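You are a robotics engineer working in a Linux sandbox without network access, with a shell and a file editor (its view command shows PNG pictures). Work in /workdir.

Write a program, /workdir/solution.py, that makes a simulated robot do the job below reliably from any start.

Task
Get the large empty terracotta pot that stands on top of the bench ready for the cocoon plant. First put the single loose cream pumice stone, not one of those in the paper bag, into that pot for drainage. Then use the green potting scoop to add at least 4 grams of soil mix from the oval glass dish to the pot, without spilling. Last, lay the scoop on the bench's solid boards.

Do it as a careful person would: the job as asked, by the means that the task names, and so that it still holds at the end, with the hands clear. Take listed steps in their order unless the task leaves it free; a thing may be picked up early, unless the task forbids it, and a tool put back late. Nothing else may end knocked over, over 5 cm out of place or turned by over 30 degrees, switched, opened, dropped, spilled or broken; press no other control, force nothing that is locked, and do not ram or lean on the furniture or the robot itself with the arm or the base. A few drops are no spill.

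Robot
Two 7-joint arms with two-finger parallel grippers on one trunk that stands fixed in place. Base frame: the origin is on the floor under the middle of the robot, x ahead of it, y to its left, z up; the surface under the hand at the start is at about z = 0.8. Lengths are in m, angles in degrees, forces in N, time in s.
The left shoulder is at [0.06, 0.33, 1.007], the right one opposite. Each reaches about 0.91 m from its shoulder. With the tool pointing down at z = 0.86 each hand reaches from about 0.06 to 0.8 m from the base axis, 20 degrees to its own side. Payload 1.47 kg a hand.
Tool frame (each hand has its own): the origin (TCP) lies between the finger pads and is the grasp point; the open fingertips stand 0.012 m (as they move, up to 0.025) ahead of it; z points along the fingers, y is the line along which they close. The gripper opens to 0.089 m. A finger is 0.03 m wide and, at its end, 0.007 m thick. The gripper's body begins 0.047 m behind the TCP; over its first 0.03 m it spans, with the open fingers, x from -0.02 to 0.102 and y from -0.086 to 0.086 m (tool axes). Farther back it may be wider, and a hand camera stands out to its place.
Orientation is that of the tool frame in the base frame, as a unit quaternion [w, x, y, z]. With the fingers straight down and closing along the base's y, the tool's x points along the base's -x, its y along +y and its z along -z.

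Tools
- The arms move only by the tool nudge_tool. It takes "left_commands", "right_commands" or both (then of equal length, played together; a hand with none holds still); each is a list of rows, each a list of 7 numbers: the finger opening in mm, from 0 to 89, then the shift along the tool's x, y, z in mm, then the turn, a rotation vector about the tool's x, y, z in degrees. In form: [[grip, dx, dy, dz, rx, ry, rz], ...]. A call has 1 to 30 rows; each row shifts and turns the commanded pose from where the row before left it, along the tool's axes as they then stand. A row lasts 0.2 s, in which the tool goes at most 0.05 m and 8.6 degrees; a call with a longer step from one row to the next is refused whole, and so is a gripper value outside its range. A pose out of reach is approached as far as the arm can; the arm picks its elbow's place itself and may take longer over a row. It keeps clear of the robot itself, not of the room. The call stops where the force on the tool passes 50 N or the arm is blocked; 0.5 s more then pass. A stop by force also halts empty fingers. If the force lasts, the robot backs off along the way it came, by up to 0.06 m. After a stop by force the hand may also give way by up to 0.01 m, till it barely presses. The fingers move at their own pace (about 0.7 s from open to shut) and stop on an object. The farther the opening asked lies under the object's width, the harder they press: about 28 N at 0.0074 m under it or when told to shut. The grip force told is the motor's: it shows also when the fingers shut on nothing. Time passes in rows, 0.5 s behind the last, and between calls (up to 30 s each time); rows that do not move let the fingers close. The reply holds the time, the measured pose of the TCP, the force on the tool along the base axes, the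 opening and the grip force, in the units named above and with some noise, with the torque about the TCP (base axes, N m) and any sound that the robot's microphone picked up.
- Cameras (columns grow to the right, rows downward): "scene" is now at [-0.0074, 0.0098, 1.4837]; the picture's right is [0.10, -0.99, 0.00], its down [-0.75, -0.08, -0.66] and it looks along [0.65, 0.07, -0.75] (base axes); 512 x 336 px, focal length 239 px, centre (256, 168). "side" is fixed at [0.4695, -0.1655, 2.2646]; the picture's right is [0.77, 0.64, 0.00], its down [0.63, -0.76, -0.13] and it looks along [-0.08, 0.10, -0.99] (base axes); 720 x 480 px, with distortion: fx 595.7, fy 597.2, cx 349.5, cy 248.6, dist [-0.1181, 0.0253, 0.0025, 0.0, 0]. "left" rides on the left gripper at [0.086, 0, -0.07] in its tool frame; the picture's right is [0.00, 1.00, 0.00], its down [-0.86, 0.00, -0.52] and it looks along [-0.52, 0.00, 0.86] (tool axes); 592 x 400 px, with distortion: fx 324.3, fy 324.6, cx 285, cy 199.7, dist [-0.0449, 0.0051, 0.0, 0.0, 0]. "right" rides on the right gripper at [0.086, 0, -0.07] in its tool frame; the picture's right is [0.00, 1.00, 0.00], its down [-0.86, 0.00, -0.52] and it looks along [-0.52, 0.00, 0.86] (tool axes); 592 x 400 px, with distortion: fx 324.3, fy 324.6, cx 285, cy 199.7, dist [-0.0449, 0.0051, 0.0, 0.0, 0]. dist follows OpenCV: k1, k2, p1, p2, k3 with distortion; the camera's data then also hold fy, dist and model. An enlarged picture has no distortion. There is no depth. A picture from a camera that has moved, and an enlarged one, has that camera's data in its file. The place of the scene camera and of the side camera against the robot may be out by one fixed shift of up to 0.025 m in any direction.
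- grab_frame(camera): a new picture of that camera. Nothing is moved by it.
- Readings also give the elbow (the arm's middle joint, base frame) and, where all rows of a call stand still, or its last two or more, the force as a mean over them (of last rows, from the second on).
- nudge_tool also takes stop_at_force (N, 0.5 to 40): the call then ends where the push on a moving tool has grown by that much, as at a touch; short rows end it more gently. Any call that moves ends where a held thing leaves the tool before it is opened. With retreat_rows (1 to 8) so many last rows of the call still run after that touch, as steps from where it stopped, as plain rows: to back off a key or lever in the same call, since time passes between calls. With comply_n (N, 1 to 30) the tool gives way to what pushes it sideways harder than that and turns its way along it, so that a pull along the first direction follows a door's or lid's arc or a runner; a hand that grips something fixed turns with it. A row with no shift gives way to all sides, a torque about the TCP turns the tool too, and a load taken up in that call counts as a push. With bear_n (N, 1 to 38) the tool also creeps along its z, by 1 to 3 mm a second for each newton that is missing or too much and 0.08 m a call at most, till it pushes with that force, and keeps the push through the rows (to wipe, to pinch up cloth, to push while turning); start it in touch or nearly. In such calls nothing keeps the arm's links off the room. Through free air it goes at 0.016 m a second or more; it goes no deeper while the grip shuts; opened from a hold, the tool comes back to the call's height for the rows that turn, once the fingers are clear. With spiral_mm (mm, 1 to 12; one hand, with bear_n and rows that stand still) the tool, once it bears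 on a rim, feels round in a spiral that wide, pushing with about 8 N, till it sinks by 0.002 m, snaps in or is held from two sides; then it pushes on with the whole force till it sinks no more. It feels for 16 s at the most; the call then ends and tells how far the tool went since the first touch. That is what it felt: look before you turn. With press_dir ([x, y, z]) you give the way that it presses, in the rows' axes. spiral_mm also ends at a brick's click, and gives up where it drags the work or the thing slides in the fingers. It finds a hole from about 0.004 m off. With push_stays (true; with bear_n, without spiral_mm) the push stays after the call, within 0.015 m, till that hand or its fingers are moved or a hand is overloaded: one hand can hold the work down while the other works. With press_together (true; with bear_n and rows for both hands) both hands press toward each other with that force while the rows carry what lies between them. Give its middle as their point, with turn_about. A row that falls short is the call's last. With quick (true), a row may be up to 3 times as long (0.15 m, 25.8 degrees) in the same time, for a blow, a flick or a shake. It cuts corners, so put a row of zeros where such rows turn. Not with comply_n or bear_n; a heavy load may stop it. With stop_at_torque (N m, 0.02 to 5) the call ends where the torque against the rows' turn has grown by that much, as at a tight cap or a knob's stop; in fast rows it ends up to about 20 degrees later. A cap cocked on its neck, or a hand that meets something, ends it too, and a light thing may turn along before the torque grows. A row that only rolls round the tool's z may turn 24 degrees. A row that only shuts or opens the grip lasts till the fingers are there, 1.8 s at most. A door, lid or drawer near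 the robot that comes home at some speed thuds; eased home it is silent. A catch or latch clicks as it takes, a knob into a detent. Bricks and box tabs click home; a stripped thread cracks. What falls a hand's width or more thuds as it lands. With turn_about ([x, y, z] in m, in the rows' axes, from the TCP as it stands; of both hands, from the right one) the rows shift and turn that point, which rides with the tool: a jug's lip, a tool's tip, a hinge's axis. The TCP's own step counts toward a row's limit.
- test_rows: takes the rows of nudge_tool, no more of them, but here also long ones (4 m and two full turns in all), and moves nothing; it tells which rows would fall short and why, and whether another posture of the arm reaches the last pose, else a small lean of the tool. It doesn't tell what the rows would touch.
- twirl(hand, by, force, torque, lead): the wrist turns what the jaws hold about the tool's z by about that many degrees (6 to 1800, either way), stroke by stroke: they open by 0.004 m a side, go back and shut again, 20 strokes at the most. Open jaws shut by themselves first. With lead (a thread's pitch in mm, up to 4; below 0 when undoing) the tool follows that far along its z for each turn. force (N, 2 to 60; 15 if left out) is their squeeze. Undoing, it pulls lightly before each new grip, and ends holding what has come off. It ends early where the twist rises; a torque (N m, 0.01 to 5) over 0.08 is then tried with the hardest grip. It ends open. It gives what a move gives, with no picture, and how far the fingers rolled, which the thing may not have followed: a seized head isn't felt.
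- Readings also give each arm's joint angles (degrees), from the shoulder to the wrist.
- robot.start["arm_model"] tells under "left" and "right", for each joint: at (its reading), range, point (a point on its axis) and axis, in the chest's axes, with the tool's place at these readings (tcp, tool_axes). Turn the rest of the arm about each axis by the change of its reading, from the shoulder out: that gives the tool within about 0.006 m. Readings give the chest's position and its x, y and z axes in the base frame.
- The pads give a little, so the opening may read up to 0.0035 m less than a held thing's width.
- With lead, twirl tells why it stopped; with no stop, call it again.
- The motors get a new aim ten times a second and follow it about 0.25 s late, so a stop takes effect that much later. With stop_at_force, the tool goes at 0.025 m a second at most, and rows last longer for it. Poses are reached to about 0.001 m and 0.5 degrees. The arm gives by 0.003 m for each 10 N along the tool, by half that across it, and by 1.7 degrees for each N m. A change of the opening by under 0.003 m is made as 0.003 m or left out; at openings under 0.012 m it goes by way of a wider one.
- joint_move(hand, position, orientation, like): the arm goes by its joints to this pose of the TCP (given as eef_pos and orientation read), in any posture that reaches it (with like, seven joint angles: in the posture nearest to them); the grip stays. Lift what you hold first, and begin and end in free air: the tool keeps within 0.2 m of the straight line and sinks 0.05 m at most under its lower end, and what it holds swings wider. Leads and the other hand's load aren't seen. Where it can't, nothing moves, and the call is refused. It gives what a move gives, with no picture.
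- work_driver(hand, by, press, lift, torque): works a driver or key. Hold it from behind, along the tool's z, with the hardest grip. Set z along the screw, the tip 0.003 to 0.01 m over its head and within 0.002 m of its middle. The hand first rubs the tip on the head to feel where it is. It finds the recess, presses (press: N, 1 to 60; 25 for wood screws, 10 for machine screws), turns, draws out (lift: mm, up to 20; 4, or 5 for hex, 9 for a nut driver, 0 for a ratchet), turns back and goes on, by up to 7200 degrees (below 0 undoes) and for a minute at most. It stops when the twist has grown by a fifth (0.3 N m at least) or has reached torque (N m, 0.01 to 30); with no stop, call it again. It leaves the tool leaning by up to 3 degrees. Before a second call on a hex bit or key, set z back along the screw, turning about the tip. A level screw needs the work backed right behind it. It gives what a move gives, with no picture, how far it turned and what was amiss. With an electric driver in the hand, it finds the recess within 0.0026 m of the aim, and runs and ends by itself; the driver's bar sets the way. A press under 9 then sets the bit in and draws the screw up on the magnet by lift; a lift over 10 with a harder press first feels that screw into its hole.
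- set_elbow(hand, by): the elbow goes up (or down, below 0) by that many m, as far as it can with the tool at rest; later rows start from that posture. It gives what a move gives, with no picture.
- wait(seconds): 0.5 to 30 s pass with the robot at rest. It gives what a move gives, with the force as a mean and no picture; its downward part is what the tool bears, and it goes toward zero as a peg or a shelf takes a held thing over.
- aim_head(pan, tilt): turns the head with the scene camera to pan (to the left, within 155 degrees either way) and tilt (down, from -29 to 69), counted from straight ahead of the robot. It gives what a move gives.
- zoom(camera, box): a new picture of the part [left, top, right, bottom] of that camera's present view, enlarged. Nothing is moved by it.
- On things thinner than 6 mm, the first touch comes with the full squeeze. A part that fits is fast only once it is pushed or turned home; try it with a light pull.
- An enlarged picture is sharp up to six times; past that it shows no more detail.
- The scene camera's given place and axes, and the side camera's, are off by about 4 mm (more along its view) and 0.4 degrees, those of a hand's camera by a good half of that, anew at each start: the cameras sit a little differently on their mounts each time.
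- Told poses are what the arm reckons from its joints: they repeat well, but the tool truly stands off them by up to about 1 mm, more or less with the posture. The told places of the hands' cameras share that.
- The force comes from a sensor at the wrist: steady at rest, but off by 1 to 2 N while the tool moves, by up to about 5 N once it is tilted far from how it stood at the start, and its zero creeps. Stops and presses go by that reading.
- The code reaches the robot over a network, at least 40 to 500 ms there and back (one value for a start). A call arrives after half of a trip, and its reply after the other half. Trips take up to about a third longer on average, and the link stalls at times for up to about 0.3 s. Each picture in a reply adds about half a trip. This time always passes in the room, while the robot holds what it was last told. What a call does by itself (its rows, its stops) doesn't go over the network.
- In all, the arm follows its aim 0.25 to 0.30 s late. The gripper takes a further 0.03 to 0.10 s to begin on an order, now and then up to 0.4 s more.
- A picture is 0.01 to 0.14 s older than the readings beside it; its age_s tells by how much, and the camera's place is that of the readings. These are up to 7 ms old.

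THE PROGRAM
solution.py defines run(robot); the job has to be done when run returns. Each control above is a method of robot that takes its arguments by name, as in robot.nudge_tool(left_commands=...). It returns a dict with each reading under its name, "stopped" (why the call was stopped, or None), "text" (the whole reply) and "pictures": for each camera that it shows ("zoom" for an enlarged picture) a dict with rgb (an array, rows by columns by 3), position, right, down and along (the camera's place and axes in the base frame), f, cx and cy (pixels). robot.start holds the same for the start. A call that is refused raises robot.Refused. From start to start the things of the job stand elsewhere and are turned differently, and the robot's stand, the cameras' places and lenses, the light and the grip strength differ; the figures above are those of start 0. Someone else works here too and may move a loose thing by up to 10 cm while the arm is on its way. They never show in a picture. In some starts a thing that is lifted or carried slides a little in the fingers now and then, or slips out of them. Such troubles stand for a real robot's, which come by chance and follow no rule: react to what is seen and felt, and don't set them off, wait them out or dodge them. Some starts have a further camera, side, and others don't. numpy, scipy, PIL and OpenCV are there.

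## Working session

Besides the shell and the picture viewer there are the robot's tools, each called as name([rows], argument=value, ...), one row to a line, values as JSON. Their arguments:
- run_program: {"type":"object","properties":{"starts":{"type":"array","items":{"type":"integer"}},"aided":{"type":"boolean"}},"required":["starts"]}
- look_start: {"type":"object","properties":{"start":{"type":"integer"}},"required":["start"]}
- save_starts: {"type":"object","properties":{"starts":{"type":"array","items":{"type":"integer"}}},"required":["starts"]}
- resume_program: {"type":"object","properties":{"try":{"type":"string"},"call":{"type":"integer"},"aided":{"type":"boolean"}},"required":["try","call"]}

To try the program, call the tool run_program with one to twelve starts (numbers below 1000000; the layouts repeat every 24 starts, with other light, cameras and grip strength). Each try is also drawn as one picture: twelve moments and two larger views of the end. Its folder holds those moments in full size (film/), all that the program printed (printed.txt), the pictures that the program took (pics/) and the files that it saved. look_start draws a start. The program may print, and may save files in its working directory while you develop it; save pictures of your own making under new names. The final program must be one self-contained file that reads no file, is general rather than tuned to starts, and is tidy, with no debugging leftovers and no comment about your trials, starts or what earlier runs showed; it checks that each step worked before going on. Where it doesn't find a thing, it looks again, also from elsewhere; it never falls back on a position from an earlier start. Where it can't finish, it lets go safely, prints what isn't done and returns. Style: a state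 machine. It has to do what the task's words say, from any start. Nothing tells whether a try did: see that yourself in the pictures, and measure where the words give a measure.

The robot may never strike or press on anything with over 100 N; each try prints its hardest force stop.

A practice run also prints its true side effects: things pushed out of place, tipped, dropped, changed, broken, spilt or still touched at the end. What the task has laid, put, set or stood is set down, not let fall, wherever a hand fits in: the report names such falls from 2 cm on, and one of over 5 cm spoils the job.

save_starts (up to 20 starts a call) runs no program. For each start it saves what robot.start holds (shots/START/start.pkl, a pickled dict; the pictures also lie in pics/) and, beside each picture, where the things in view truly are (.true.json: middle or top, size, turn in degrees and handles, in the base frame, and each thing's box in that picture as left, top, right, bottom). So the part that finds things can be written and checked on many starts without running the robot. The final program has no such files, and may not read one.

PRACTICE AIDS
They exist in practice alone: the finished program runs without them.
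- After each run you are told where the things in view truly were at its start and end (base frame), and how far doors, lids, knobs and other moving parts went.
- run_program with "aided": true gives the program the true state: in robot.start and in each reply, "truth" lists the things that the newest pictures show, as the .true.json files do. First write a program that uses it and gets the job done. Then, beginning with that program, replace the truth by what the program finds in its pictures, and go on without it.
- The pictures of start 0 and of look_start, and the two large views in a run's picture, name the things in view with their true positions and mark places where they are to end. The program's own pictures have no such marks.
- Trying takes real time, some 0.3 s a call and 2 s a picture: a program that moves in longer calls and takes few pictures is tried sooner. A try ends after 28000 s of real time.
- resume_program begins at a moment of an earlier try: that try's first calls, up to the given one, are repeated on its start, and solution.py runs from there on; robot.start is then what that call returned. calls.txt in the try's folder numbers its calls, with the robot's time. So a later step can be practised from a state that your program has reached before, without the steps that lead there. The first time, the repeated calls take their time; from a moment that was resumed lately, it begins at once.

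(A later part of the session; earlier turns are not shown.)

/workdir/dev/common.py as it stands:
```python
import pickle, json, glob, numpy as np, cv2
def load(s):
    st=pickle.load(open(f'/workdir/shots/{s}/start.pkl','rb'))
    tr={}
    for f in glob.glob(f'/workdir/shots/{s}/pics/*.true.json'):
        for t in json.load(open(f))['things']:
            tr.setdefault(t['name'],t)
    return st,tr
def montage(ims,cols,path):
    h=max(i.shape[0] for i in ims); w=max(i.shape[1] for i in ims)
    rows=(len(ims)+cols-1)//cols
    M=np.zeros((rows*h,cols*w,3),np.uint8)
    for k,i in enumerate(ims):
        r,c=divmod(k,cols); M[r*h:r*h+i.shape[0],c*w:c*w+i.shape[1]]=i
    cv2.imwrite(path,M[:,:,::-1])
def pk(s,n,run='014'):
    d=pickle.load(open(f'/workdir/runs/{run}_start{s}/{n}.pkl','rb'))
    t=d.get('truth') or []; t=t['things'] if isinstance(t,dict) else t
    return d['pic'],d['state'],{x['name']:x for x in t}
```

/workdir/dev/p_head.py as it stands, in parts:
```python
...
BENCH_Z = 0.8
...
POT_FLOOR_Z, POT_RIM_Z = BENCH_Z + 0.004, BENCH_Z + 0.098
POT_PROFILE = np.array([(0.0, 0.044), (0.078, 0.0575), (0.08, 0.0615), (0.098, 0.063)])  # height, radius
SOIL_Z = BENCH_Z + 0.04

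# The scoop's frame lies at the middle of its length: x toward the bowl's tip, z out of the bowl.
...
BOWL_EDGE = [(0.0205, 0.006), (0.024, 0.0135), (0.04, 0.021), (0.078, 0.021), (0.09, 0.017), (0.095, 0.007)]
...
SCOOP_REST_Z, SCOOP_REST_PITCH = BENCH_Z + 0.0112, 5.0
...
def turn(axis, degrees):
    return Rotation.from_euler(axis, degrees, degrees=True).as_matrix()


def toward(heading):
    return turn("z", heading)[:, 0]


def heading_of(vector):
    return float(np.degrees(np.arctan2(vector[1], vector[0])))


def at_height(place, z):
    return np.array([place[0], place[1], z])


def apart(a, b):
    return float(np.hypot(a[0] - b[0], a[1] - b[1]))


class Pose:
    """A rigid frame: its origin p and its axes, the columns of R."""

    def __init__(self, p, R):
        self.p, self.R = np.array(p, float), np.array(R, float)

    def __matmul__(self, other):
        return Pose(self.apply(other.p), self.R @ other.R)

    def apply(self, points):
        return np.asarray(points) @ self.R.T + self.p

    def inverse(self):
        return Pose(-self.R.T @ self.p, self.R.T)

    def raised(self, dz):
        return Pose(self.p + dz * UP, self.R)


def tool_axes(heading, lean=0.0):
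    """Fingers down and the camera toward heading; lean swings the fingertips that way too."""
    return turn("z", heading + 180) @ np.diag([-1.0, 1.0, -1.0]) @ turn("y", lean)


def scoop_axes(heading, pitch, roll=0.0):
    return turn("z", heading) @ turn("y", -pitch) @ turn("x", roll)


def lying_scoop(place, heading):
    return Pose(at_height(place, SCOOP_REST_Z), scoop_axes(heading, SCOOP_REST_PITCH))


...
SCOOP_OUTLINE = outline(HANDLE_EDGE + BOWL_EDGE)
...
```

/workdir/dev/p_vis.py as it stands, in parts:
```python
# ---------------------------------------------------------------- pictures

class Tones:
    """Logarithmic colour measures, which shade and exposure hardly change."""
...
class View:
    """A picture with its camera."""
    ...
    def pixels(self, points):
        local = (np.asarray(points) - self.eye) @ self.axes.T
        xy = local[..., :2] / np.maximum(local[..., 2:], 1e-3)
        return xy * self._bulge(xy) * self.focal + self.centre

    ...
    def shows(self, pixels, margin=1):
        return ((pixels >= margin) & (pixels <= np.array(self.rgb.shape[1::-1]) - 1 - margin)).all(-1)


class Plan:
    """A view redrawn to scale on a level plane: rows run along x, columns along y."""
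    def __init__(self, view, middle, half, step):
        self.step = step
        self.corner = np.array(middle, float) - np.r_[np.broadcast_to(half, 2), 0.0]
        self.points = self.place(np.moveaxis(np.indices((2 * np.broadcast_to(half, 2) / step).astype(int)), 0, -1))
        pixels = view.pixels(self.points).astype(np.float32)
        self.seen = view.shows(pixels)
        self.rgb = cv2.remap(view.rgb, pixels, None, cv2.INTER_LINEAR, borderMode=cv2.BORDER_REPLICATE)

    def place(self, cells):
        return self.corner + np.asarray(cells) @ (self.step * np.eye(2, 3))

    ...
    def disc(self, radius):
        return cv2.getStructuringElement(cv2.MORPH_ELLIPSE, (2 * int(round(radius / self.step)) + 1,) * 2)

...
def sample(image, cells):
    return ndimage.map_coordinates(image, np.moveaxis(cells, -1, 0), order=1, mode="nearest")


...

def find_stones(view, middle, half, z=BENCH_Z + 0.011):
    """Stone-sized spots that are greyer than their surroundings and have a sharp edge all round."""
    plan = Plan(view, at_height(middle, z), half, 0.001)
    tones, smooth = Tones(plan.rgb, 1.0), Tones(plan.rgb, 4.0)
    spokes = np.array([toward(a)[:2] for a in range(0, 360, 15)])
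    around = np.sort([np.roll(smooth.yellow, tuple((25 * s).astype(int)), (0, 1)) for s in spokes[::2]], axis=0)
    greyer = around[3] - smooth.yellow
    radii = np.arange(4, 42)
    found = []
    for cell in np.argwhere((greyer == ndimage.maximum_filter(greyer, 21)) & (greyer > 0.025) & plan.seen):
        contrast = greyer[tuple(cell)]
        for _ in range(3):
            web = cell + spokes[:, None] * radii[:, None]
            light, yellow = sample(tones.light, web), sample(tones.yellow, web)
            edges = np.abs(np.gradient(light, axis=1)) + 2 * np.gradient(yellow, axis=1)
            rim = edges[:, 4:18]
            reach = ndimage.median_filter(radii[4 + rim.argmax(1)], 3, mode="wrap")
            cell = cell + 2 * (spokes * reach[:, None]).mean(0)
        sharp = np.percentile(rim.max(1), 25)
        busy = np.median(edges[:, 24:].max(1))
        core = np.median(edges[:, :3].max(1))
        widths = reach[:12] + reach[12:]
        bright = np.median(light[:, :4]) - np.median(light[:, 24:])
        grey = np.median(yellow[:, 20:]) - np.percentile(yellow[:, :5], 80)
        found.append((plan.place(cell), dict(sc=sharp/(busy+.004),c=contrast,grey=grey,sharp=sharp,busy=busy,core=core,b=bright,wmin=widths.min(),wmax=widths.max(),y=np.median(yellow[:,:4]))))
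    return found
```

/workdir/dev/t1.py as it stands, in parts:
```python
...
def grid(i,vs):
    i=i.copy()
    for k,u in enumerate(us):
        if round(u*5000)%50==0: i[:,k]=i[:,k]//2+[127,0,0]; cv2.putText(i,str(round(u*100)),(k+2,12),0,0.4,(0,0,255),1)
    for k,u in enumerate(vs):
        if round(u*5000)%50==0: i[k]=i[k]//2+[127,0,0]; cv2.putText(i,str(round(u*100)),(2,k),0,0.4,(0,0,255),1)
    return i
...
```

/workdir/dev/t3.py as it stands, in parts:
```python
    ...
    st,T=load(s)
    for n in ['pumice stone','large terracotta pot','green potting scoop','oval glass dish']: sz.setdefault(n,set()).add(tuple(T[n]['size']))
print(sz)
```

```bash
cd /workdir/dev; python - <<'EOF'
s=open('p_vis.py').read()
i=s.index('        sharp = np.percentile(rim')
s=s[:i]+'''        sharp = min(np.percentile(rim.max(1), 25), 0.08)
        busy = np.median(edges[:, 24:].max(1)) + np.median(np.abs(edges[:, :3]).max(1))
        outer = np.stack([0.3 * light[:, 24:].mean(1), yellow[:, 24:].mean(1)])
        uneven = np.percentile(np.abs(outer - np.median(outer, axis=1, keepdims=True)).sum(0), 60)
        widths = reach[:12] + reach[12:]
        bright = np.median(light[:, :4]) - np.median(light[:, 24:])
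        misfit = np.abs(widths - np.clip(widths, 22, 36)).mean()
        found.append((plan.place(cell), dict(sc=sharp/(busy+.008+0.5*uneven)/(1+misfit),c=contrast,sharp=sharp,busy=busy,un=uneven,b=bright,mis=misfit,y=np.median(yellow[:,:4]))))
    return found
'''
open('p_vis.py','w').write(s)
EOF
cat > t6.py <<'EOF'
from common import *
exec(open('p_head.py').read()+open('p_vis.py').read())
fm=lambda f:' '.join('%s=%.3g'%(k,round(x,3)) for k,x in f[1].items())
for n in ('scenez','lsurvey','stone0','stone1'):
  H=[];FP=[];E=[]
  for s in range(96,108):
    T=pk(s,'stone0')[2]; c=np.array(T['pumice stone']['centre'])
    F=find_stones(View(pk(s,n)[0]),*(((.45,.3),(.25,.4)) if n[:2]!='st' else (c,.15))); F.sort(key=lambda f:-f[1]['sc'])
    hit=[f for f in F if apart(f[0],c)<(0.04 if 'scene' in n else 0.012)]
    H.append(round(hit[0][1]['sc'],2) if hit else 0); E.append(round(apart(hit[0][0],c)*1000) if hit else -1)
    FP+=[(f[1]['sc'],s,f) for f in F if apart(f[0],c)>.04 and -.3<f[1]['b']<.5]
  print(n,np.array(H),E)
  for _,s,f in sorted(FP,key=lambda x:-x[0])[:4]: print('    ',s,f[0][:2].round(2),fm(f))
EOF
python t6.py
```

```text
scenez [0.99 1.26 2.15 1.22 0.94 1.15 1.56 1.13 0.75 1.16 0.87 1.6 ] [11, 8, 11, 28, 8, 12, 14, 18, 20, 8, 8, 11]
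     98 [0.64 0.43] sc=0.701 c=0.053 sharp=0.08 busy=0.032 un=0.148 b=0.002 mis=0 y=0.188
     101 [0.57 0.49] sc=0.692 c=0.044 sharp=0.08 busy=0.035 un=0.146 b=-0.033 mis=0 y=0.173
     97 [0.59 0.49] sc=0.636 c=0.045 sharp=0.08 busy=0.043 un=0.15 b=-0.035 mis=0 y=0.18
     105 [0.59 0.49] sc=0.609 c=0.043 sharp=0.076 busy=0.024 un=0.166 b=-0.054 mis=0.083 y=0.244
lsurvey [1.02 1.05 0.66 0.81 1.38 1.08 1.85 1.02 1.1  1.57 1.67 1.74] [7, 3, 4, 2, 3, 5, 2, 4, 2, 4, 2, 3]
     102 [0.61 0.23] sc=0.789 c=0.129 sharp=0.061 busy=0.047 un=0.023 b=-0.183 mis=0.167 y=0.164
     100 [0.64 0.06] sc=0.628 c=0.049 sharp=0.066 busy=0.014 un=0.165 b=0.233 mis=0 y=0.07
     99 [0.61 0.23] sc=0.602 c=0.117 sharp=0.025 busy=0.024 un=0.02 b=-0.094 mis=0 y=0.188
     101 [0.22 0.18] sc=0.568 c=0.141 sharp=0.08 busy=0.072 un=0.121 b=0.278 mis=0 y=-0.052
stone0 [1.38 1.06 0.91 1.67 1.94 1.73 2.01 1.55 1.04 2.01 1.81 1.73] [1, 3, 1, 1, 2, 4, 2, 4, 2, 1, 2, 2]
     99 [0.63 0.61] sc=0.692 c=0.049 sharp=0.08 busy=0.056 un=0.103 b=0.107 mis=0 y=0.126
     100 [0.47 0.21] sc=0.521 c=0.064 sharp=0.047 busy=0.047 un=0.072 b=0.062 mis=0 y=0.228
     98 [0.4  0.18] sc=0.512 c=0.132 sharp=0.071 busy=0.046 un=0.114 b=0 mis=0.25 y=0.053
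     105 [0.41 0.13] sc=0.459 c=0.071 sharp=0.064 busy=0.074 un=0.115 b=-0.016 mis=0 y=0.144
stone1 [1.52 1.32 1.44 1.74 1.82 1.11 1.73 1.16 0.88 1.96 1.63 2.1 ] [2, 4, 1, 2, 2, 3, 1, 3, 3, 3, 2, 2]
     102 [0.6 0.5] sc=0.668 c=0.027 sharp=0.079 busy=0.047 un=0.128 b=-0.184 mis=0 y=0.163
     96 [0.23 0.53] sc=0.635 c=0.028 sharp=0.079 busy=0.067 un=0.1 b=-0.004 mis=0 y=0.083
     102 [0.6  0.49] sc=0.52 c=0.029 sharp=0.08 busy=0.066 un=0.159 b=-0.237 mis=0 y=0.166
     100 [0.45 0.24] sc=0.455 c=0.049 sharp=0.051 busy=0.06 un=0.088 b=-0.128 mis=0 y=0.183
```

```bash
cd /workdir/dev; python - <<'EOF'
s=open('p_vis.py').read()
i=s.index('def find_stones')
s=s[:i]+'''def closed_path(gain):
    """The column for each row of gain that sums highest, going round and never jumping."""
    count = len(gain)
    totals = [gain[0]]
    for k in range(1, 3 * count):
        totals.append(ndimage.maximum_filter1d(totals[-1], 3, mode="nearest") + gain[k % count])
    path = [int(totals[-1].argmax())]
    for total in totals[-2:count - 1:-1]:
        low = max(path[-1] - 1, 0)
        path.append(low + int(total[low:path[-1] + 2].argmax()))
    return np.array(path[::-1][:count])


def find_stones(view, middle, half, z=BENCH_Z + 0.011):
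    """Stone-sized spots that are greyer than their surroundings and have a sharp edge all round."""
    plan = Plan(view, at_height(middle, z), half, 0.001)
    tones, smooth = Tones(plan.rgb, 1.0), Tones(plan.rgb, 4.0)
    spokes = np.array([toward(a)[:2] for a in range(0, 360, 10)])
    around = np.sort([np.roll(smooth.yellow, tuple((25 * s).astype(int)), (0, 1)) for s in spokes[::3]], axis=0)
    greyer = around[3] - smooth.yellow
    radii = np.arange(4, 42)
    found = []
    for cell in np.argwhere((greyer == ndimage.maximum_filter(greyer, 21)) & (greyer > 0.025) & plan.seen):
        contrast=greyer[tuple(cell)]
        for _ in range(3):
            web = cell + spokes[:, None] * radii[:, None]
            light, yellow = sample(tones.light, web), sample(tones.yellow, web)
            edges = np.abs(np.gradient(light, axis=1)) + 2 * np.gradient(yellow, axis=1)
            rim = 3 + closed_path(np.minimum(edges[:, 3:18], 0.1))
            cell = cell + 2 * (spokes * radii[rim, None]).mean(0)
        sharp = np.minimum(edges[np.arange(len(rim)), rim], 0.06)
        sharp = np.sort(sharp)[:18].mean()
        busy = np.median(edges[:, 26:].max(1)) + np.median(np.abs(edges[:, :2]).max(1))
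        outer = np.stack([0.3 * light[:, 24:].mean(1), yellow[:, 24:].mean(1)])
        uneven = np.percentile(np.abs(outer - np.median(outer, axis=1, keepdims=True)).sum(0), 60)
        widths = radii[rim].reshape(2, -1).sum(0)
        bright = np.median(light[:, :4]) - np.median(light[:, 24:])
        misfit = np.abs(widths - np.clip(widths, 22, 36)).mean()
        found.append((plan.place(cell), dict(sc=sharp/(busy+.02+uneven)/(1+misfit),c=contrast,sharp=sharp,busy=busy,un=uneven,b=bright,mis=misfit,y=np.median(yellow[:,:4]))))
    return found
'''
open('p_vis.py','w').write(s)
s=open('t6.py').read()
s=s.replace("  print(n,np","  print(n,'worst',fm(min(W,key=lambda f:f[1]['sc'])))\n  print(n,np").replace("H=[];","H=[];W=[];").replace("    FP+=","    W+=hit[:1]\n    FP+=").replace("[:4]: print","[:3]: print")
open('t6.py','w').write(s)
EOF
time python t6.py
```

```text
scenez worst sc=0.378 c=0.086 sharp=0.058 busy=0.031 un=0.101 b=0.163 mis=0 y=0.017
scenez [0.61 0.75 1.06 0.79 0.41 0.67 0.85 0.65 0.38 0.55 0.69 0.75] [12, 12, 11, 28, 9, 12, 15, 16, 20, 8, 7, 11]
     106 [ 0.59 -0.02] sc=0.312 c=0.183 sharp=0.045 busy=0.035 un=0.014 b=0.203 mis=1.11 y=-0.077
     98 [0.68 0.58] sc=0.303 c=0.033 sharp=0.047 busy=0.043 un=0.09 b=0.24 mis=0 y=0.062
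     105 [0.58 0.59] sc=0.299 c=0.087 sharp=0.045 busy=0.029 un=0.05 b=-0.015 mis=0.5 y=0.109
lsurvey worst sc=0.43 c=0.053 sharp=0.031 busy=0.028 un=0.025 b=-0.06 mis=0 y=0.121
lsurvey [0.64 0.57 0.43 0.45 0.99 0.63 0.99 0.58 0.67 0.95 0.81 0.96] [7, 3, 3, 2, 2, 5, 2, 4, 1, 5, 2, 3]
     103 [0.32 0.51] sc=0.26 c=0.032 sharp=0.012 busy=0.012 un=0.015 b=0.038 mis=0 y=0.191
     97 [0.28 0.46] sc=0.233 c=0.03 sharp=0.011 busy=0.01 un=0.016 b=0.054 mis=0 y=0.065
     101 [0.51 0.46] sc=0.23 c=0.036 sharp=0.012 busy=0.018 un=0.013 b=0.057 mis=0 y=0.124
stone0 worst sc=0.603 c=0.052 sharp=0.048 busy=0.017 un=0.043 b=0.012 mis=0 y=0.045
stone0 [0.73 0.6  0.65 0.69 0.89 0.81 0.86 0.78 0.61 1.   0.81 0.88] [1, 2, 1, 1, 1, 4, 2, 4, 2, 1, 2, 3]
     98 [0.32 0.41] sc=0.24 c=0.032 sharp=0.013 busy=0.011 un=0.022 b=0.07 mis=0 y=0.138
     99 [0.63 0.6 ] sc=0.239 c=0.049 sharp=0.04 busy=0.037 un=0.086 b=0.102 mis=0.167 y=0.128
     98 [0.43 0.4 ] sc=0.221 c=0.034 sharp=0.011 busy=0.012 un=0.017 b=0.062 mis=0 y=0.137
stone1 worst sc=0.445 c=0.067 sharp=0.05 busy=0.018 un=0.075 b=-0.011 mis=0 y=-0.001
stone1 [0.73 0.52 0.7  0.72 0.84 0.59 0.68 0.53 0.44 0.96 0.72 0.94] [1, 3, 1, 2, 2, 3, 1, 3, 3, 3, 2, 2]
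     102 [0.6 0.5] sc=0.259 c=0.027 sharp=0.039 busy=0.044 un=0.088 b=-0.007 mis=0 y=0.162
     100 [0.45 0.24] sc=0.236 c=0.049 sharp=0.038 busy=0.056 un=0.087 b=-0.147 mis=0 y=0.18
     101 [0.28 0.45] sc=0.225 c=0.038 sharp=0.012 busy=0.013 un=0.019 b=0.058 mis=0 y=0.111
real	0m7.699s
user	0m7.656s
sys	0m0.283s
```

```bash
cd /workdir/dev; cat > t7.py <<'EOF'
from common import *
exec(open('p_head.py').read()+open('p_vis.py').read())
ims=[]
for s,n in ((96,'scene'),(99,'scene'),(103,'scene'),(100,'held1'),(105,'dish0')):
    pic,st,T=pk(s,n); P=Plan(View(pic),(.45,0,.84),(.3,.6),.002); t=Tones(P.rgb,1.); sm=Tones(P.rgb,3)
    tex=cv2.GaussianBlur(np.abs(t.light-sm.light),(0,0),4)
    sh=lambda a,k,o=0: np.repeat(np.clip(o+a*k,0,255).astype(np.uint8)[::-1,::-1,None],3,2)
    ims+=[P.rgb[::-1,::-1].astype(np.uint8),sh(t.red,255),sh(tex,1500)]
montage([cv2.resize(i,None,fx=.8,fy=.8,interpolation=cv2.INTER_AREA) for i in ims],3,'a.png')
R={k:[] for k in ('bench','pot','soil','soiltex','benchtex','soilL')}
for s in range(64):
    st,T=load(s)
    for cam in ('scene','left'):
        v=View(st['pictures'][cam]); t=Tones(v.rgb,1.)
        if cam=='scene':
            c=np.array(T['large terracotta pot']['centre']); u=v.pixels(c+[-.05,0,0])[::-1]
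            R['pot'].append(sample(t.red,u[None])[0])
            u=v.pixels([.33,.6,.8])[::-1]; R['bench'].append(sample(t.red,u[None])[0]); Lb=sample(t.light,u[None])[0]
            c=np.array(T['oval glass dish']['centre']); P=Plan(v,at_height(c,.84),.06,.002); t=Tones(P.rgb,1.); sm=Tones(P.rgb,3)
            R['soil'].append(np.median(sm.red)); R['soiltex'].append(np.abs(t.light-sm.light).mean()); R['soilL'].append(np.median(sm.light)-Lb)
for k,x in R.items():
    if x: print(k,np.percentile(x,[0,10,25,50,75,90,100]).round(2))
EOF
python t7.py
```

```text
bench [-0.01  0.03  0.06  0.08  0.09  0.1   0.15]
pot [0.47 0.51 0.56 0.6  0.64 0.65 0.69]
soil [0.17 0.23 0.24 0.26 0.27 0.29 0.34]
soiltex [0.09 0.1  0.11 0.11 0.13 0.14 0.15]
soilL [-1.1  -1.01 -0.98 -0.95 -0.91 -0.88 -0.82]
```

View /workdir/dev/a.png

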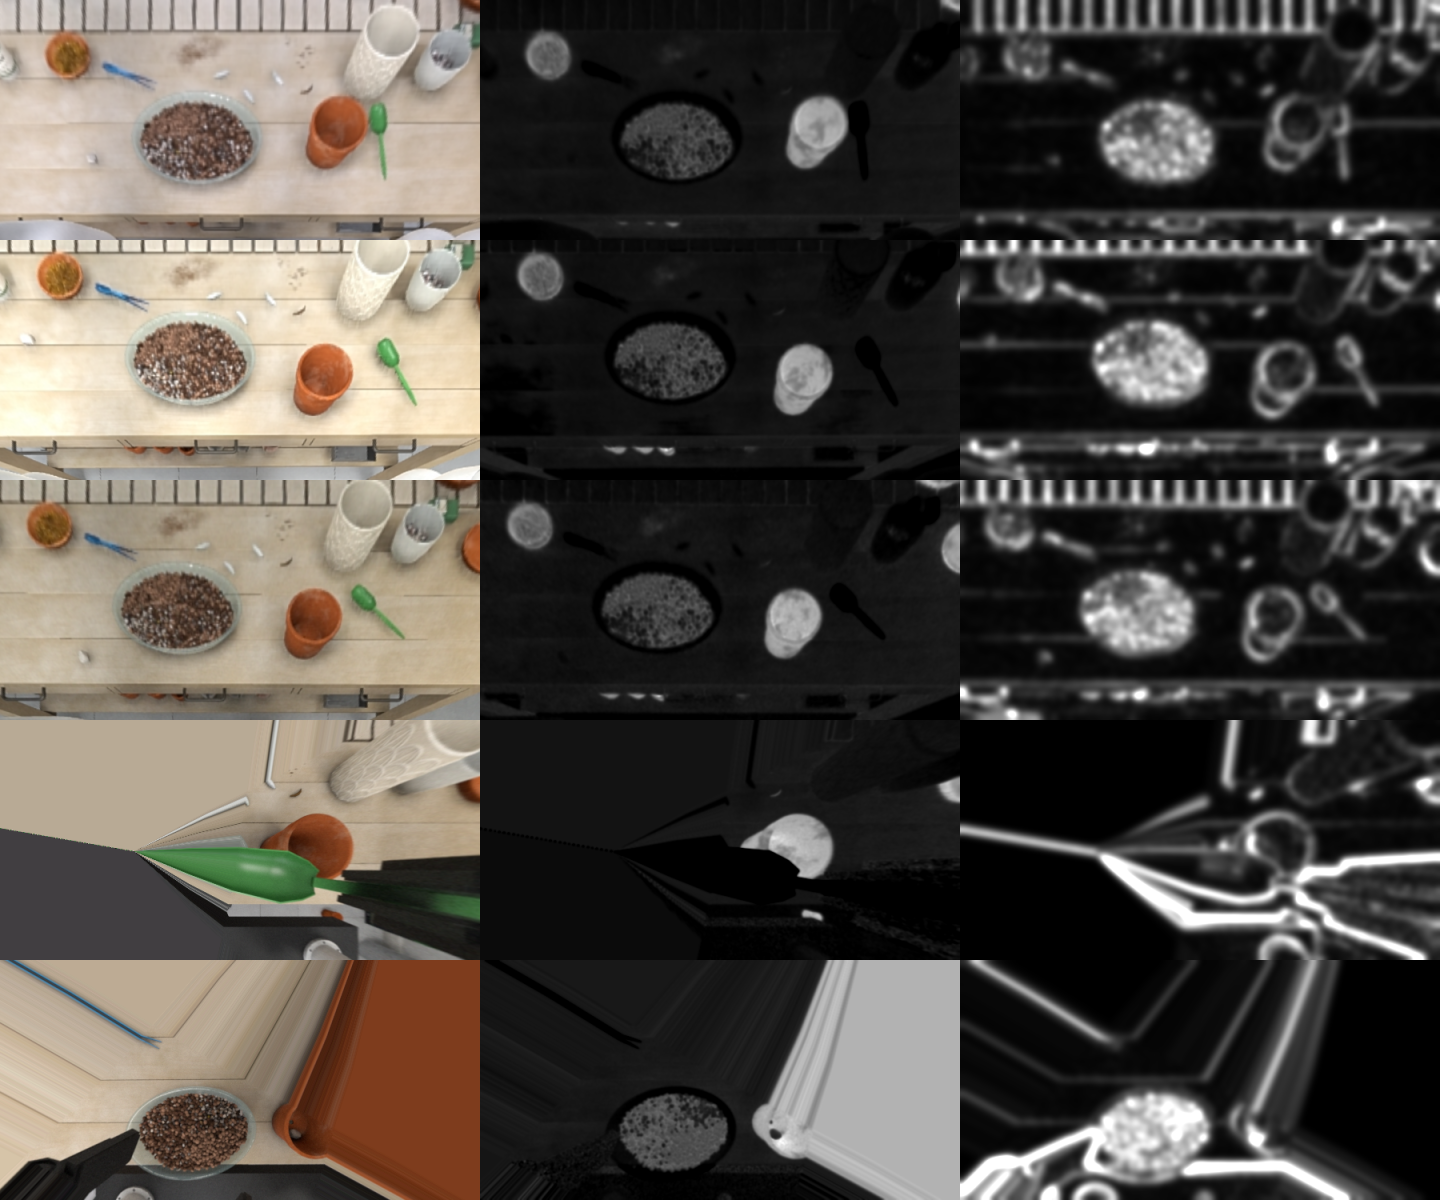

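```bash
cd /workdir/dev; python - <<'EOF'
s=open('p_vis.py').read()
i=s.index('def find_stones')
s=s[:i]+'''def stone_likeness(tones, cell):
    """How well a closed, sharp, stone-sized edge on plain ground runs round cell (1 mm), and its middle."""
    spokes = np.array([toward(a)[:2] for a in range(0, 360, 10)])
    radii = np.arange(4, 42)
    for _ in range(3):
        web = cell + spokes[:, None] * radii[:, None]
        light, yellow = sample(tones.light, web), sample(tones.yellow, web)
        edges = np.abs(np.gradient(light, axis=1)) + 2 * np.gradient(yellow, axis=1)
        rim = 3 + closed_path(np.minimum(edges[:, 3:18], 0.1))
        cell = cell + 2 * (spokes * radii[rim, None]).mean(0)
    sharp = np.sort(np.minimum(edges[np.arange(len(rim)), rim], 0.06))[:18].mean()
    busy = np.median(edges[:, 26:].max(1)) + np.median(np.abs(edges[:, :2]).max(1))
    ground = np.stack([0.3 * light[:, 24:].mean(1), yellow[:, 24:].mean(1)])
    uneven = np.percentile(np.abs(ground - np.median(ground, axis=1, keepdims=True)).sum(0), 60)
    widths = radii[rim].reshape(2, -1).sum(0)
    misfit = np.abs(widths - np.clip(widths, 22, 36)).mean()
    brighter = np.median(light[:, :4]) - np.median(light[:, 24:])
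    if sharp < 0.018 or not -0.4 < brighter < 0.5:
        return 0.0, cell
    return sharp / (0.02 + busy + uneven) / (1 + misfit), cell


def find_stones(view, middle, half, least):
    """Places on the bench that may be the stone, which is greyer than the wood; the likeliest first."""
    plan = Plan(view, at_height(middle, BENCH_Z + 0.011), half, 0.001)
    tones, yellow = Tones(plan.rgb, 1.0), Tones(plan.rgb, 4.0).yellow
    around = [np.roll(yellow, tuple((25 * toward(a)[:2]).astype(int)), (0, 1)) for a in range(0, 360, 30)]
    greyer = np.partition(around, 3, axis=0)[3] - yellow
    peaks = (greyer == ndimage.maximum_filter(greyer, 21)) & (greyer > 0.02) & plan.seen
    rated = sorted((stone_likeness(tones, cell) for cell in np.argwhere(peaks)), key=lambda r: -r[0])
    return [plan.place(cell) for likeness, cell in rated if likeness >= least]


def find_pot(view, middle, half):
    """The place where most of the pot's silhouette borders on terracotta, or None."""
    red = Tones(view.rgb, 1.0).red
    outward = np.array([toward(a) for a in range(0, 360, 8)])
    heights, radii = BENCH_Z + POT_PROFILE[:, 0], POT_PROFILE[:, 1]
    scales = (view.eye[2] - POT_RIM_Z) / (view.eye[2] - heights)

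    def agreement(places, gap):
        reach = ((places - view.eye) @ outward.T)[..., None] + radii
        level = (reach * scales).argmax(-1)
        sides = []
        for offset in (-gap, gap):
            points = places[:, None] + outward * (radii[level] + offset)[..., None]
            points[..., 2] = heights[level]
            pixels = view.pixels(points)
            sides.append(np.where(view.shows(pixels), sample(red, pixels[..., ::-1]), np.nan))
        inner, outer = sides
        return np.nan_to_num(np.clip((inner - np.maximum(outer, 0.15)) / 0.25, 0, 1) * (inner > 0.35)).mean(1)

    place = at_height(middle, POT_RIM_Z)
    for span, step, gap in ((half, 0.006, 0.007), (0.01, 0.001, 0.003)):
        places = grid(place, span, step).reshape(-1, 3)
        scores = agreement(places, gap)
        if scores.max() < 0.3:
            return None
        near = (np.linalg.norm(places - places[scores.argmax()], axis=1) < 0.01) & (scores > 0.95 * scores.max())
        place = places[near].mean(0)
    if DEBUG: print('pot', round(scores.max(),2), end=' ')
    return place


def best_match(plan, weights, shape, border, headings):
    """Where a flat shape covers most of weights, with least just outside it: score, place and heading."""
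    reach = int((np.abs(shape).max() * 1.05 + border) / plan.step) + 1
    best = (-1.0, None, None)
    for heading in headings:
        inside = np.zeros((2 * reach + 1,) * 2, np.uint8)
        corners = (shape @ turn("z", heading).T)[:, 1::-1] / plan.step + reach
        cv2.fillPoly(inside, [np.round(corners).astype(np.int32)], 1)
        outside = cv2.dilate(inside, plan.disc(border)) - inside
        kernel = (inside / inside.sum() - outside / outside.sum()).astype(np.float32)
        scores = cv2.filter2D(weights.astype(np.float32), -1, kernel, borderType=cv2.BORDER_CONSTANT)
        if scores.max() > best[0]:
            best = (scores.max(), plan.place(np.unravel_index(scores.argmax(), scores.shape)), heading)
    return best


def find_dish(view, middle, half):
    """The oval of grainy, brown soil: its middle and the heading of its length, or None."""
    plan = Plan(view, at_height(middle, SOIL_Z), half, 0.002)
    fine, smooth = Tones(plan.rgb, 1.0), Tones(plan.rgb, 3.0)
    grainy = cv2.GaussianBlur(np.abs(fine.light - smooth.light), (0, 0), 2)
    brown = smooth.red - np.median(smooth.red[plan.seen])
    soil = np.clip((grainy - 0.02) / 0.03, 0, 1) * np.clip(brown / 0.06, 0, 1) * (brown < 0.38) * plan.seen
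    oval = np.array([toward(a) for a in range(0, 360, 10)]) * [*SOIL_HALF_AXES, 0]
    score, place, heading = best_match(plan, soil, oval, 0.02, range(0, 180, 10))
    if DEBUG: print('dish', round(score,2), end=' ')
    return Pose(place, turn("z", heading)) if score > 0.35 else None


def find_scoop(view, middle, half, z=SCOOP_REST_Z):
    """The green shape of the scoop, lying about level at height z, or None."""
    plan = Plan(view, at_height(middle, z), half, 0.002)
    green = (Tones(plan.rgb, 0.7).green > GREEN) & plan.seen
    score, place, heading = best_match(plan, green, SCOOP_OUTLINE, 0.016, range(0, 360, 5))
    if DEBUG: print('scoop', round(score,2), end=' ')
    return Pose(place, scoop_axes(heading, SCOOP_REST_PITCH)) if score > 0.45 else None


def fit_scoop(views, guess, slack):
    """Lay the scoop's outline on the green edges in the views. Slack tells how far the guess may be
    out, along and about the scoop's axes. Gives the pose and the share of the outline that fits."""
    depths = []
    for view in views:
        green = (Tones(view.rgb, 1.0).green > GREEN).astype(np.uint8)
        green = cv2.morphologyEx(green, cv2.MORPH_OPEN, np.ones((3, 3)))
        depth = cv2.distanceTransform(green, cv2.DIST_L2, 5) - cv2.distanceTransform(1 - green, cv2.DIST_L2, 5)
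        depths.append(cv2.GaussianBlur(depth, (0, 0), 1.0))

    def posed(x):
        change = x * slack
        return guess @ Pose(change[:3], Rotation.from_rotvec(change[3:], degrees=True).as_matrix())

    def misses(x):
        points = posed(x).apply(SCOOP_OUTLINE)
        found = []
        for view, depth in zip(views, depths):
            pixels = view.pixels(points)
            metres = np.linalg.norm(points - view.eye, axis=1) / view.focal[0]
            found.append(np.where(view.shows(pixels), sample(depth, pixels[:, ::-1]) * metres, 0.0015))
        return np.concatenate(found)

    def residuals(x, scale):
        miss = misses(x) / scale
        return np.r_[miss / np.sqrt(1 + miss ** 2), x]

    fits = []
    for slide in (0.0, -0.8, 0.8):
        x = np.array([slide, 0, 0, 0, 0, 0])
        for scale in (0.003, 0.001):
            fit = least_squares(residuals, x, args=(scale,), max_nfev=25, diff_step=None)
            x = fit.x
        fits.append((fit.cost, tuple(x)))
    x = np.array(min(fits)[1])
    return posed(x), float((np.abs(misses(x)) < 0.0012).mean())


def soil_in_bowl(view, scoop):
    """The area of the bowl that soil covers. What is out of view counts like the nearest part in view."""
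    points = grid(np.array([0.058, 0.0, -0.005]), (0.033, 0.016), 0.001)
    pixels = view.pixels(scoop.apply(points))
    covered = sample(Tones(view.rgb, 1.0).green, pixels[..., ::-1]) < 0.5 * GREEN
    inside = np.abs(points[..., 1]) < np.interp(points[..., 0], *np.transpose(BOWL_EDGE)) - 0.004
    return float((covered & inside).sum()) * 0.001 ** 2
'''
s=s.replace('''        self.step = step
        self.corner = np.array(middle, float) - np.r_[np.broadcast_to(half, 2), 0.0]
        self.points = self.place(np.moveaxis(np.indices((2 * np.broadcast_to(half, 2) / step).astype(int)), 0, -1))
''','''        self.step = step
        self.points = grid(middle, half, step)
        self.corner = self.points[0, 0]
''')
open('p_vis.py','w').write(s)
s=open('p_head.py').read()
s=s.replace('''class Pose:''','''def grid(middle, half, step):
    """Level points, step apart, up to half (one length, or one for x and one for y) from middle."""
    xs, ys = (np.arange(-round(h / step), round(h / step) + 1) * step for h in np.broadcast_to(half, 2))
    return np.stack(np.meshgrid(xs, ys, [0.0], indexing="ij"), -1)[:, :, 0] + middle


class Pose:''').replace('SOIL_Z = BENCH_Z + 0.04\n','SOIL_Z, SOIL_HALF_AXES = BENCH_Z + 0.04, (0.14, 0.092)\nGREEN = 0.16\nDEBUG = True\n')
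open('p_head.py','w').write(s)
EOF
cat > t8.py <<'EOF'
from common import *
exec(open('p_head.py').read()+open('p_vis.py').read())
import time
mm=lambda a,b: None if a is None else np.round((np.array(a)[:2]-b[:2])*1000).astype(int)
for s in range(96,108):
    pic,st,T=pk(s,'scene'); v=View(pic); C=lambda n:np.array(T[n]['centre']); t=time.time()
    print(s,end=' ')
    p=find_pot(v,(.45,0),(.3,.7)); print(mm(p,C('large terracotta pot')),end=' ')
    d=find_dish(v,(.45,0),(.35,.7)); print(mm(d.p,C('oval glass dish')),end=' ')
    k=find_scoop(v,(.45,0),(.3,.7)); print(mm(k.p,C('green potting scoop')),round((heading_of(k.R[:,0])-T['green potting scoop']['yaw']+180)%360-180),'%.1fs'%(time.time()-t),end=' | ')
    for n in ('pot0','pot1','load2'):
        try: pic,st,T2=pk(s,n)
        except: continue
        print(mm(find_pot(View(pic),C('large terracotta pot'),.13),C('large terracotta pot')),end=' ')
    print()
EOF
python t8.py
```

```text
96 pot 0.8 [7 3] dish 0.85 [6 6] scoop 0.9 [16  0] -4 1.2s | pot 0.8 [2 2] pot 1.0 [2 2] pot 0.44 [ 0 -4] 
97 pot 0.87 [14 -1] dish 0.86 [9 3] scoop 0.87 [19 -4] 3 1.1s | pot 0.84 [ 4 -2] pot 1.0 [ 4 -2] pot 0.38 [ 1 -1] 
98 pot 0.84 [ 10 -10] dish 0.87 [ 8 -6] scoop 0.91 [ 15 -19] 2 1.1s | pot 0.79 [1 1] pot 1.0 [1 1] 
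99 pot 0.91 [ 6 21] dish 0.86 [ 6 22] scoop 0.87 [11 21] -2 1.0s | pot 0.8 [1 0] pot 1.0 [1 0] pot 0.44 [ 0 -1] 
100 pot 0.83 [-4  7] dish 0.91 [-4  5] scoop 0.92 [2 6] 1 1.0s | pot 0.82 [1 0] pot 1.0 [2 0] pot 0.44 [ 1 -2] 
101 pot 0.91 [-13  -2] dish 0.87 [-12   0] scoop 0.92 [-5 -4] -3 1.0s | pot 0.82 [-1 -5] pot 1.0 [-2 -5] pot 0.4 [-3  1] 
102 pot 0.85 [ 4 10] dish 0.87 [ 1 13] scoop 0.93 [11  6] -1 1.0s | pot 0.82 [ 1 -1] pot 1.0 [ 1 -1] pot 0.38 [0 2] 
103 pot 0.9 [-20   6] dish 0.89 [-18   4] scoop 0.9 [-19   8] -5 1.0s | pot 0.79 [-2 -1] pot 1.0 [-2  0] pot 0.4 [-1  2] 
104 pot 0.88 [ 9 12] dish 0.89 [4 8] scoop 0.9 [14 10] 5 1.1s | pot 0.78 [ 1 -2] pot 1.0 [ 0 -1] pot 0.44 [ 0 -3] 
105 pot 0.88 [6 5] dish 0.91 [3 0] scoop 0.87 [14  4] 4 1.0s | pot 0.8 [-1 -1] pot 1.0 [-1 -1] pot 0.4 [0 0] 
106 pot 0.85 [ 7 -7] dish 0.88 [ 8 -4] scoop 0.87 [ 10 -11] 2 1.1s | pot 0.78 [ 1 -4] pot 1.0 [ 0 -3] pot 0.42 [-1 -2] 
107 pot 0.75 [7 1] dish 0.84 [ 6 -1] scoop 0.91 [11 -4] -1 1.1s | pot 0.82 [0 1] pot 1.0 [0 1] pot 0.42 [ 1 -2] 
```

```bash
cd /workdir/dev; cat > t9.py <<'EOF'
from common import *
exec(open('p_head.py').read()+open('p_vis.py').read()); DEBUG=False
import time
def tool(st): q=st['right_orientation']; return Pose(st['right_eef_pos'],Rotation.from_quat([*q[1:],q[0]]).as_matrix())
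ims=[]
for s in range(96,108):
    pic,st,T=pk(s,'scoop0'); v=View(pic); t=T['green potting scoop']
    g=find_scoop(v,t['centre'],.2); t0=time.time(); f,sh=fit_scoop([v],g,np.array([.01,.01,.001,1,1,6]))
    print(s,'bench',np.round((f.p-t['centre'])*1000),round((heading_of(f.R[:,0])-t['yaw']+180)%360-180,1),round(sh,2),'%.1fs'%(time.time()-t0),end=' | ')
    L=lying_scoop(t['centre'],t['yaw']); R=tool_axes(t['yaw'],5)
    tp=Pose(at_height(L.p,.8+.003+.0013)-.012*toward(t['yaw'])-R[:,2]*.0245,R); hold=tp.inverse()@L
    for n in ('held0','held1','load1','empty','lay'):
        try: pic,st,T=pk(s,n)
        except: continue
        if st['right_width']<.005: continue
        v=View(pic); tl=tool(st); f,sh=fit_scoop([v],tl@hold,np.array([.012,.002,.004,3,6,1.5])); hold=tl.inverse()@f
        t=T['green potting scoop']; d=f.R.T@(f.p-t['centre'])
        pitch=np.degrees(np.arcsin(f.R[2,0]))
        print('%d,%d p%.0f/%.0f %.2f A%.1f'%(d[0]*1000,d[2]*1000,pitch,t['tilt'],sh,soil_in_bowl(v,f)*1e4),end='; ')
        if s in (97,102,105) and n in ('held0','load1','empty','lay'):
            im=pic['rgb'].copy()
            for u in v.pixels(f.apply(SCOOP_OUTLINE)): cv2.circle(im,tuple(int(round(x)) for x in u),1,(255,0,255),-1)
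            ims.append(im[:,140:440])
    print()
montage(ims,6,'a.png')
EOF
python t9.py
```

```text
96 bench [-0. -2.  9.] 0.3 0.81 0.1s | -1,8 p5/5 0.63 A0.0; -2,7 p-20/20 0.67 A0.0; -3,8 p0/1 0.74 A8.5; -2,7 p0/0 0.70 A0.0; -1,8 p4/5 0.64 A0.0; 
97 bench [-1. -1. 10.] 0.6 0.6 0.1s | 1,9 p5/5 0.68 A0.0; 0,9 p-21/21 0.78 A0.0; 0,10 p-0/2 0.82 A7.8; 0,9 p-1/1 0.79 A0.0; 1,10 p3/2 0.62 A0.0; 
98 bench [0. 1. 8.] 0.1 0.95 0.1s | 
99 bench [ 3.  1. 10.] -0.1 0.85 0.1s | 1,8 p5/5 0.67 A0.0; 0,8 p-20/20 0.77 A0.0; 1,9 p1/0 0.82 A5.5; 1,8 p-0/0 0.79 A0.0; 1,9 p5/5 0.67 A0.0; 
100 bench [ 5. -0.  8.] 0.5 0.5 0.1s | -1,9 p4/5 0.76 A0.0; 0,9 p-20/20 0.70 A0.0; 1,10 p1/0 0.66 A8.2; 0,9 p-0/0 0.71 A6.1; 0,10 p4/5 0.75 A6.1; 
101 bench [-1.  2.  8.] 1.0 0.6 0.1s | 1,10 p4/5 0.63 A0.0; 3,10 p-19/20 0.76 A0.0; 3,10 p1/0 0.79 A7.5; 3,9 p0/0 0.77 A6.3; 1,9 p4/5 0.64 A6.3; 
102 bench [6. 1. 9.] -0.1 0.6 0.1s | 2,7 p6/5 0.63 A0.0; 1,7 p-19/20 0.68 A0.0; 2,8 p-1/2 0.74 A6.5; 2,8 p-3/3 0.71 A1.8; 3,7 p1/1 0.65 A3.9; 
103 bench [0. 5. 8.] -0.1 0.47 0.1s | 3,11 p5/5 0.70 A0.0; 3,11 p-20/20 0.75 A0.0; 4,11 p0/0 0.76 A10.3; 3,11 p-0/0 0.76 A0.0; 4,11 p4/4 0.68 A0.0; 
104 bench [4. 1. 9.] 0.1 0.79 0.1s | -4,3 p5/5 0.74 A0.0; -4,3 p-20/20 0.74 A0.0; -4,3 p1/0 0.73 A13.3; -5,4 p0/0 0.79 A0.0; -4,3 p5/5 0.78 A0.0; 
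105 bench [-1. -1.  9.] 0.2 0.6 0.1s | 0,7 p6/5 0.83 A0.0; 0,8 p-19/20 0.77 A0.0; 0,9 p1/0 0.72 A14.9; 0,7 p1/0 0.80 A1.6; 0,7 p6/5 0.84 A1.6; 
106 bench [-1. -1.  9.] -0.0 0.56 0.1s | 1,7 p5/5 0.77 A0.0; -1,7 p-20/20 0.72 A0.0; 0,8 p-2/3 0.79 A8.0; -1,7 p-5/5 0.74 A0.0; 0,8 p-3/1 0.64 A0.0; 
107 bench [1. 1. 8.] 0.0 0.5 0.1s | 0,9 p6/5 0.65 A0.0; 0,9 p-19/20 0.75 A0.0; 1,10 p1/0 0.79 A9.4; 0,9 p0/0 0.72 A0.0; 0,9 p5/5 0.64 A0.0; 
```

View /workdir/dev/a.png

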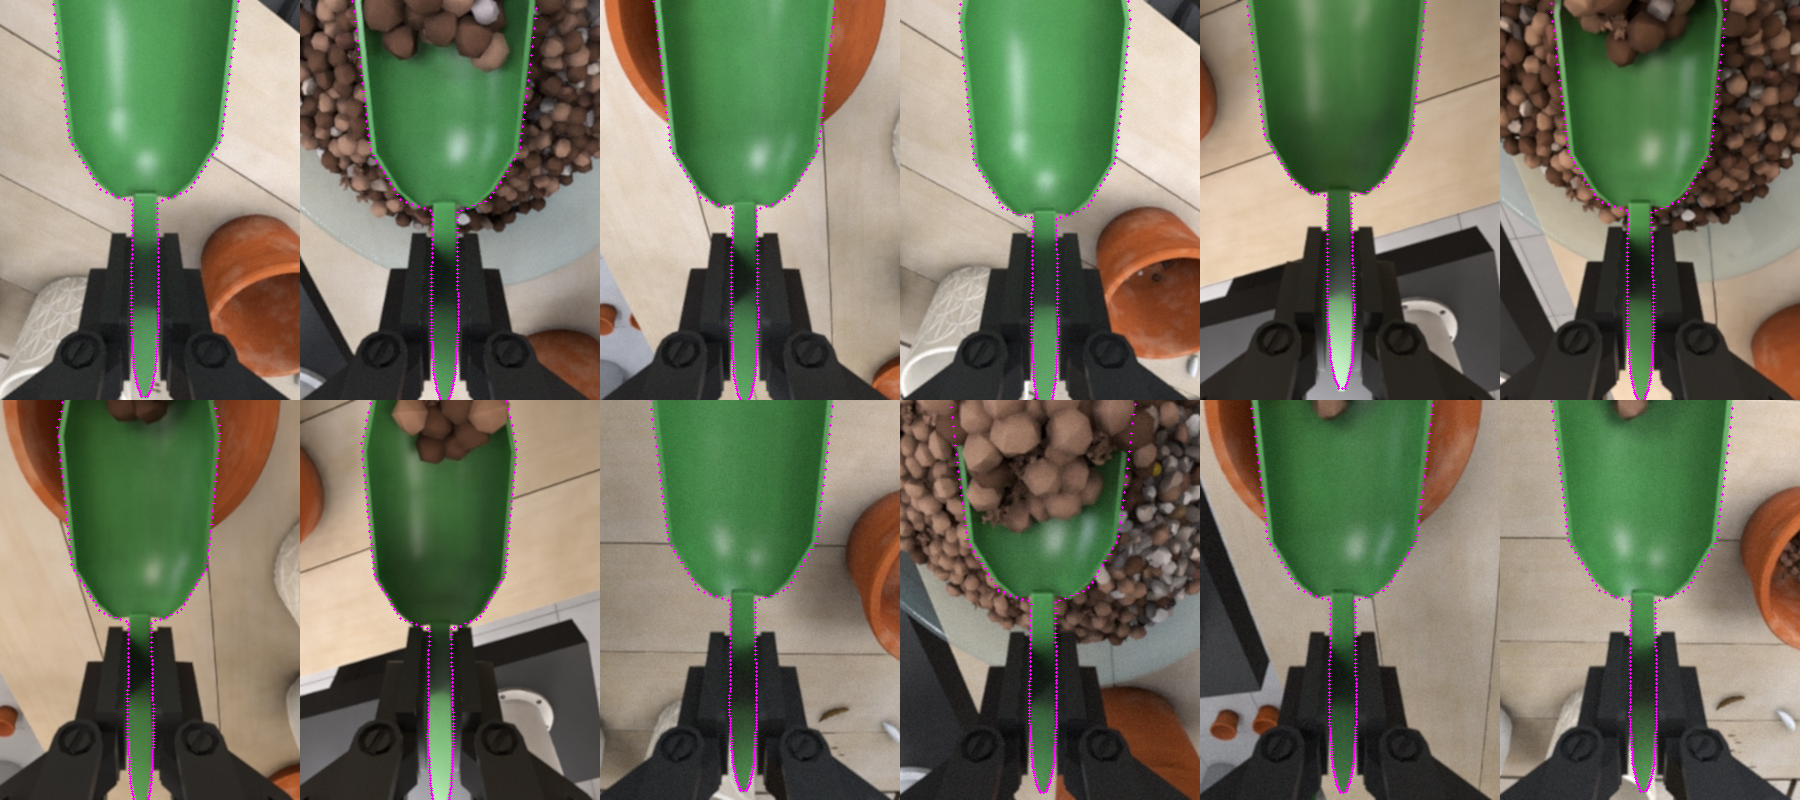

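```bash
cd /workdir/dev; cat > t10.py <<'EOF'
from common import *
exec(open('p_head.py').read()+open('p_vis.py').read()); DEBUG=False
def tool(st,h): q=st[h+'_orientation']; return Pose(st[h+'_eef_pos'],Rotation.from_quat([*q[1:],q[0]]).as_matrix())
ims=[]
for s in (101,103):
    pic,st,T=pk(s,'endz'); v=View(pic); tl=tool(st,'left')
    p=find_pot(View(pk(s,'scene')[0]),(.45,0),(.3,.7)); sh=at_height(p-T['large terracotta pot']['centre'],0); v.eye=v.eye-sh
    im=cv2.resize(pic['rgb'],None,fx=2,fy=2)[:500,300:1000].copy()
    P=lambda x,z: tuple(int(u) for u in v.pixels(tl.apply([x,0,z]))*2-[300,0])
    for x in np.arange(-.1,.101,.025): cv2.line(im,P(x,.025),P(x,-.2),(255,0,0) if abs(x)<1e-6 else (0,160,255),1)
    for z in np.arange(-.2,.026,.025): cv2.line(im,P(-.1,z),P(.1,z),(255,0,0) if abs(z)<1e-6 else (0,160,255),1)
    ims.append(im)
montage(ims,2,'a.png')
EOF
python t10.py
```

```text
(no output)
```

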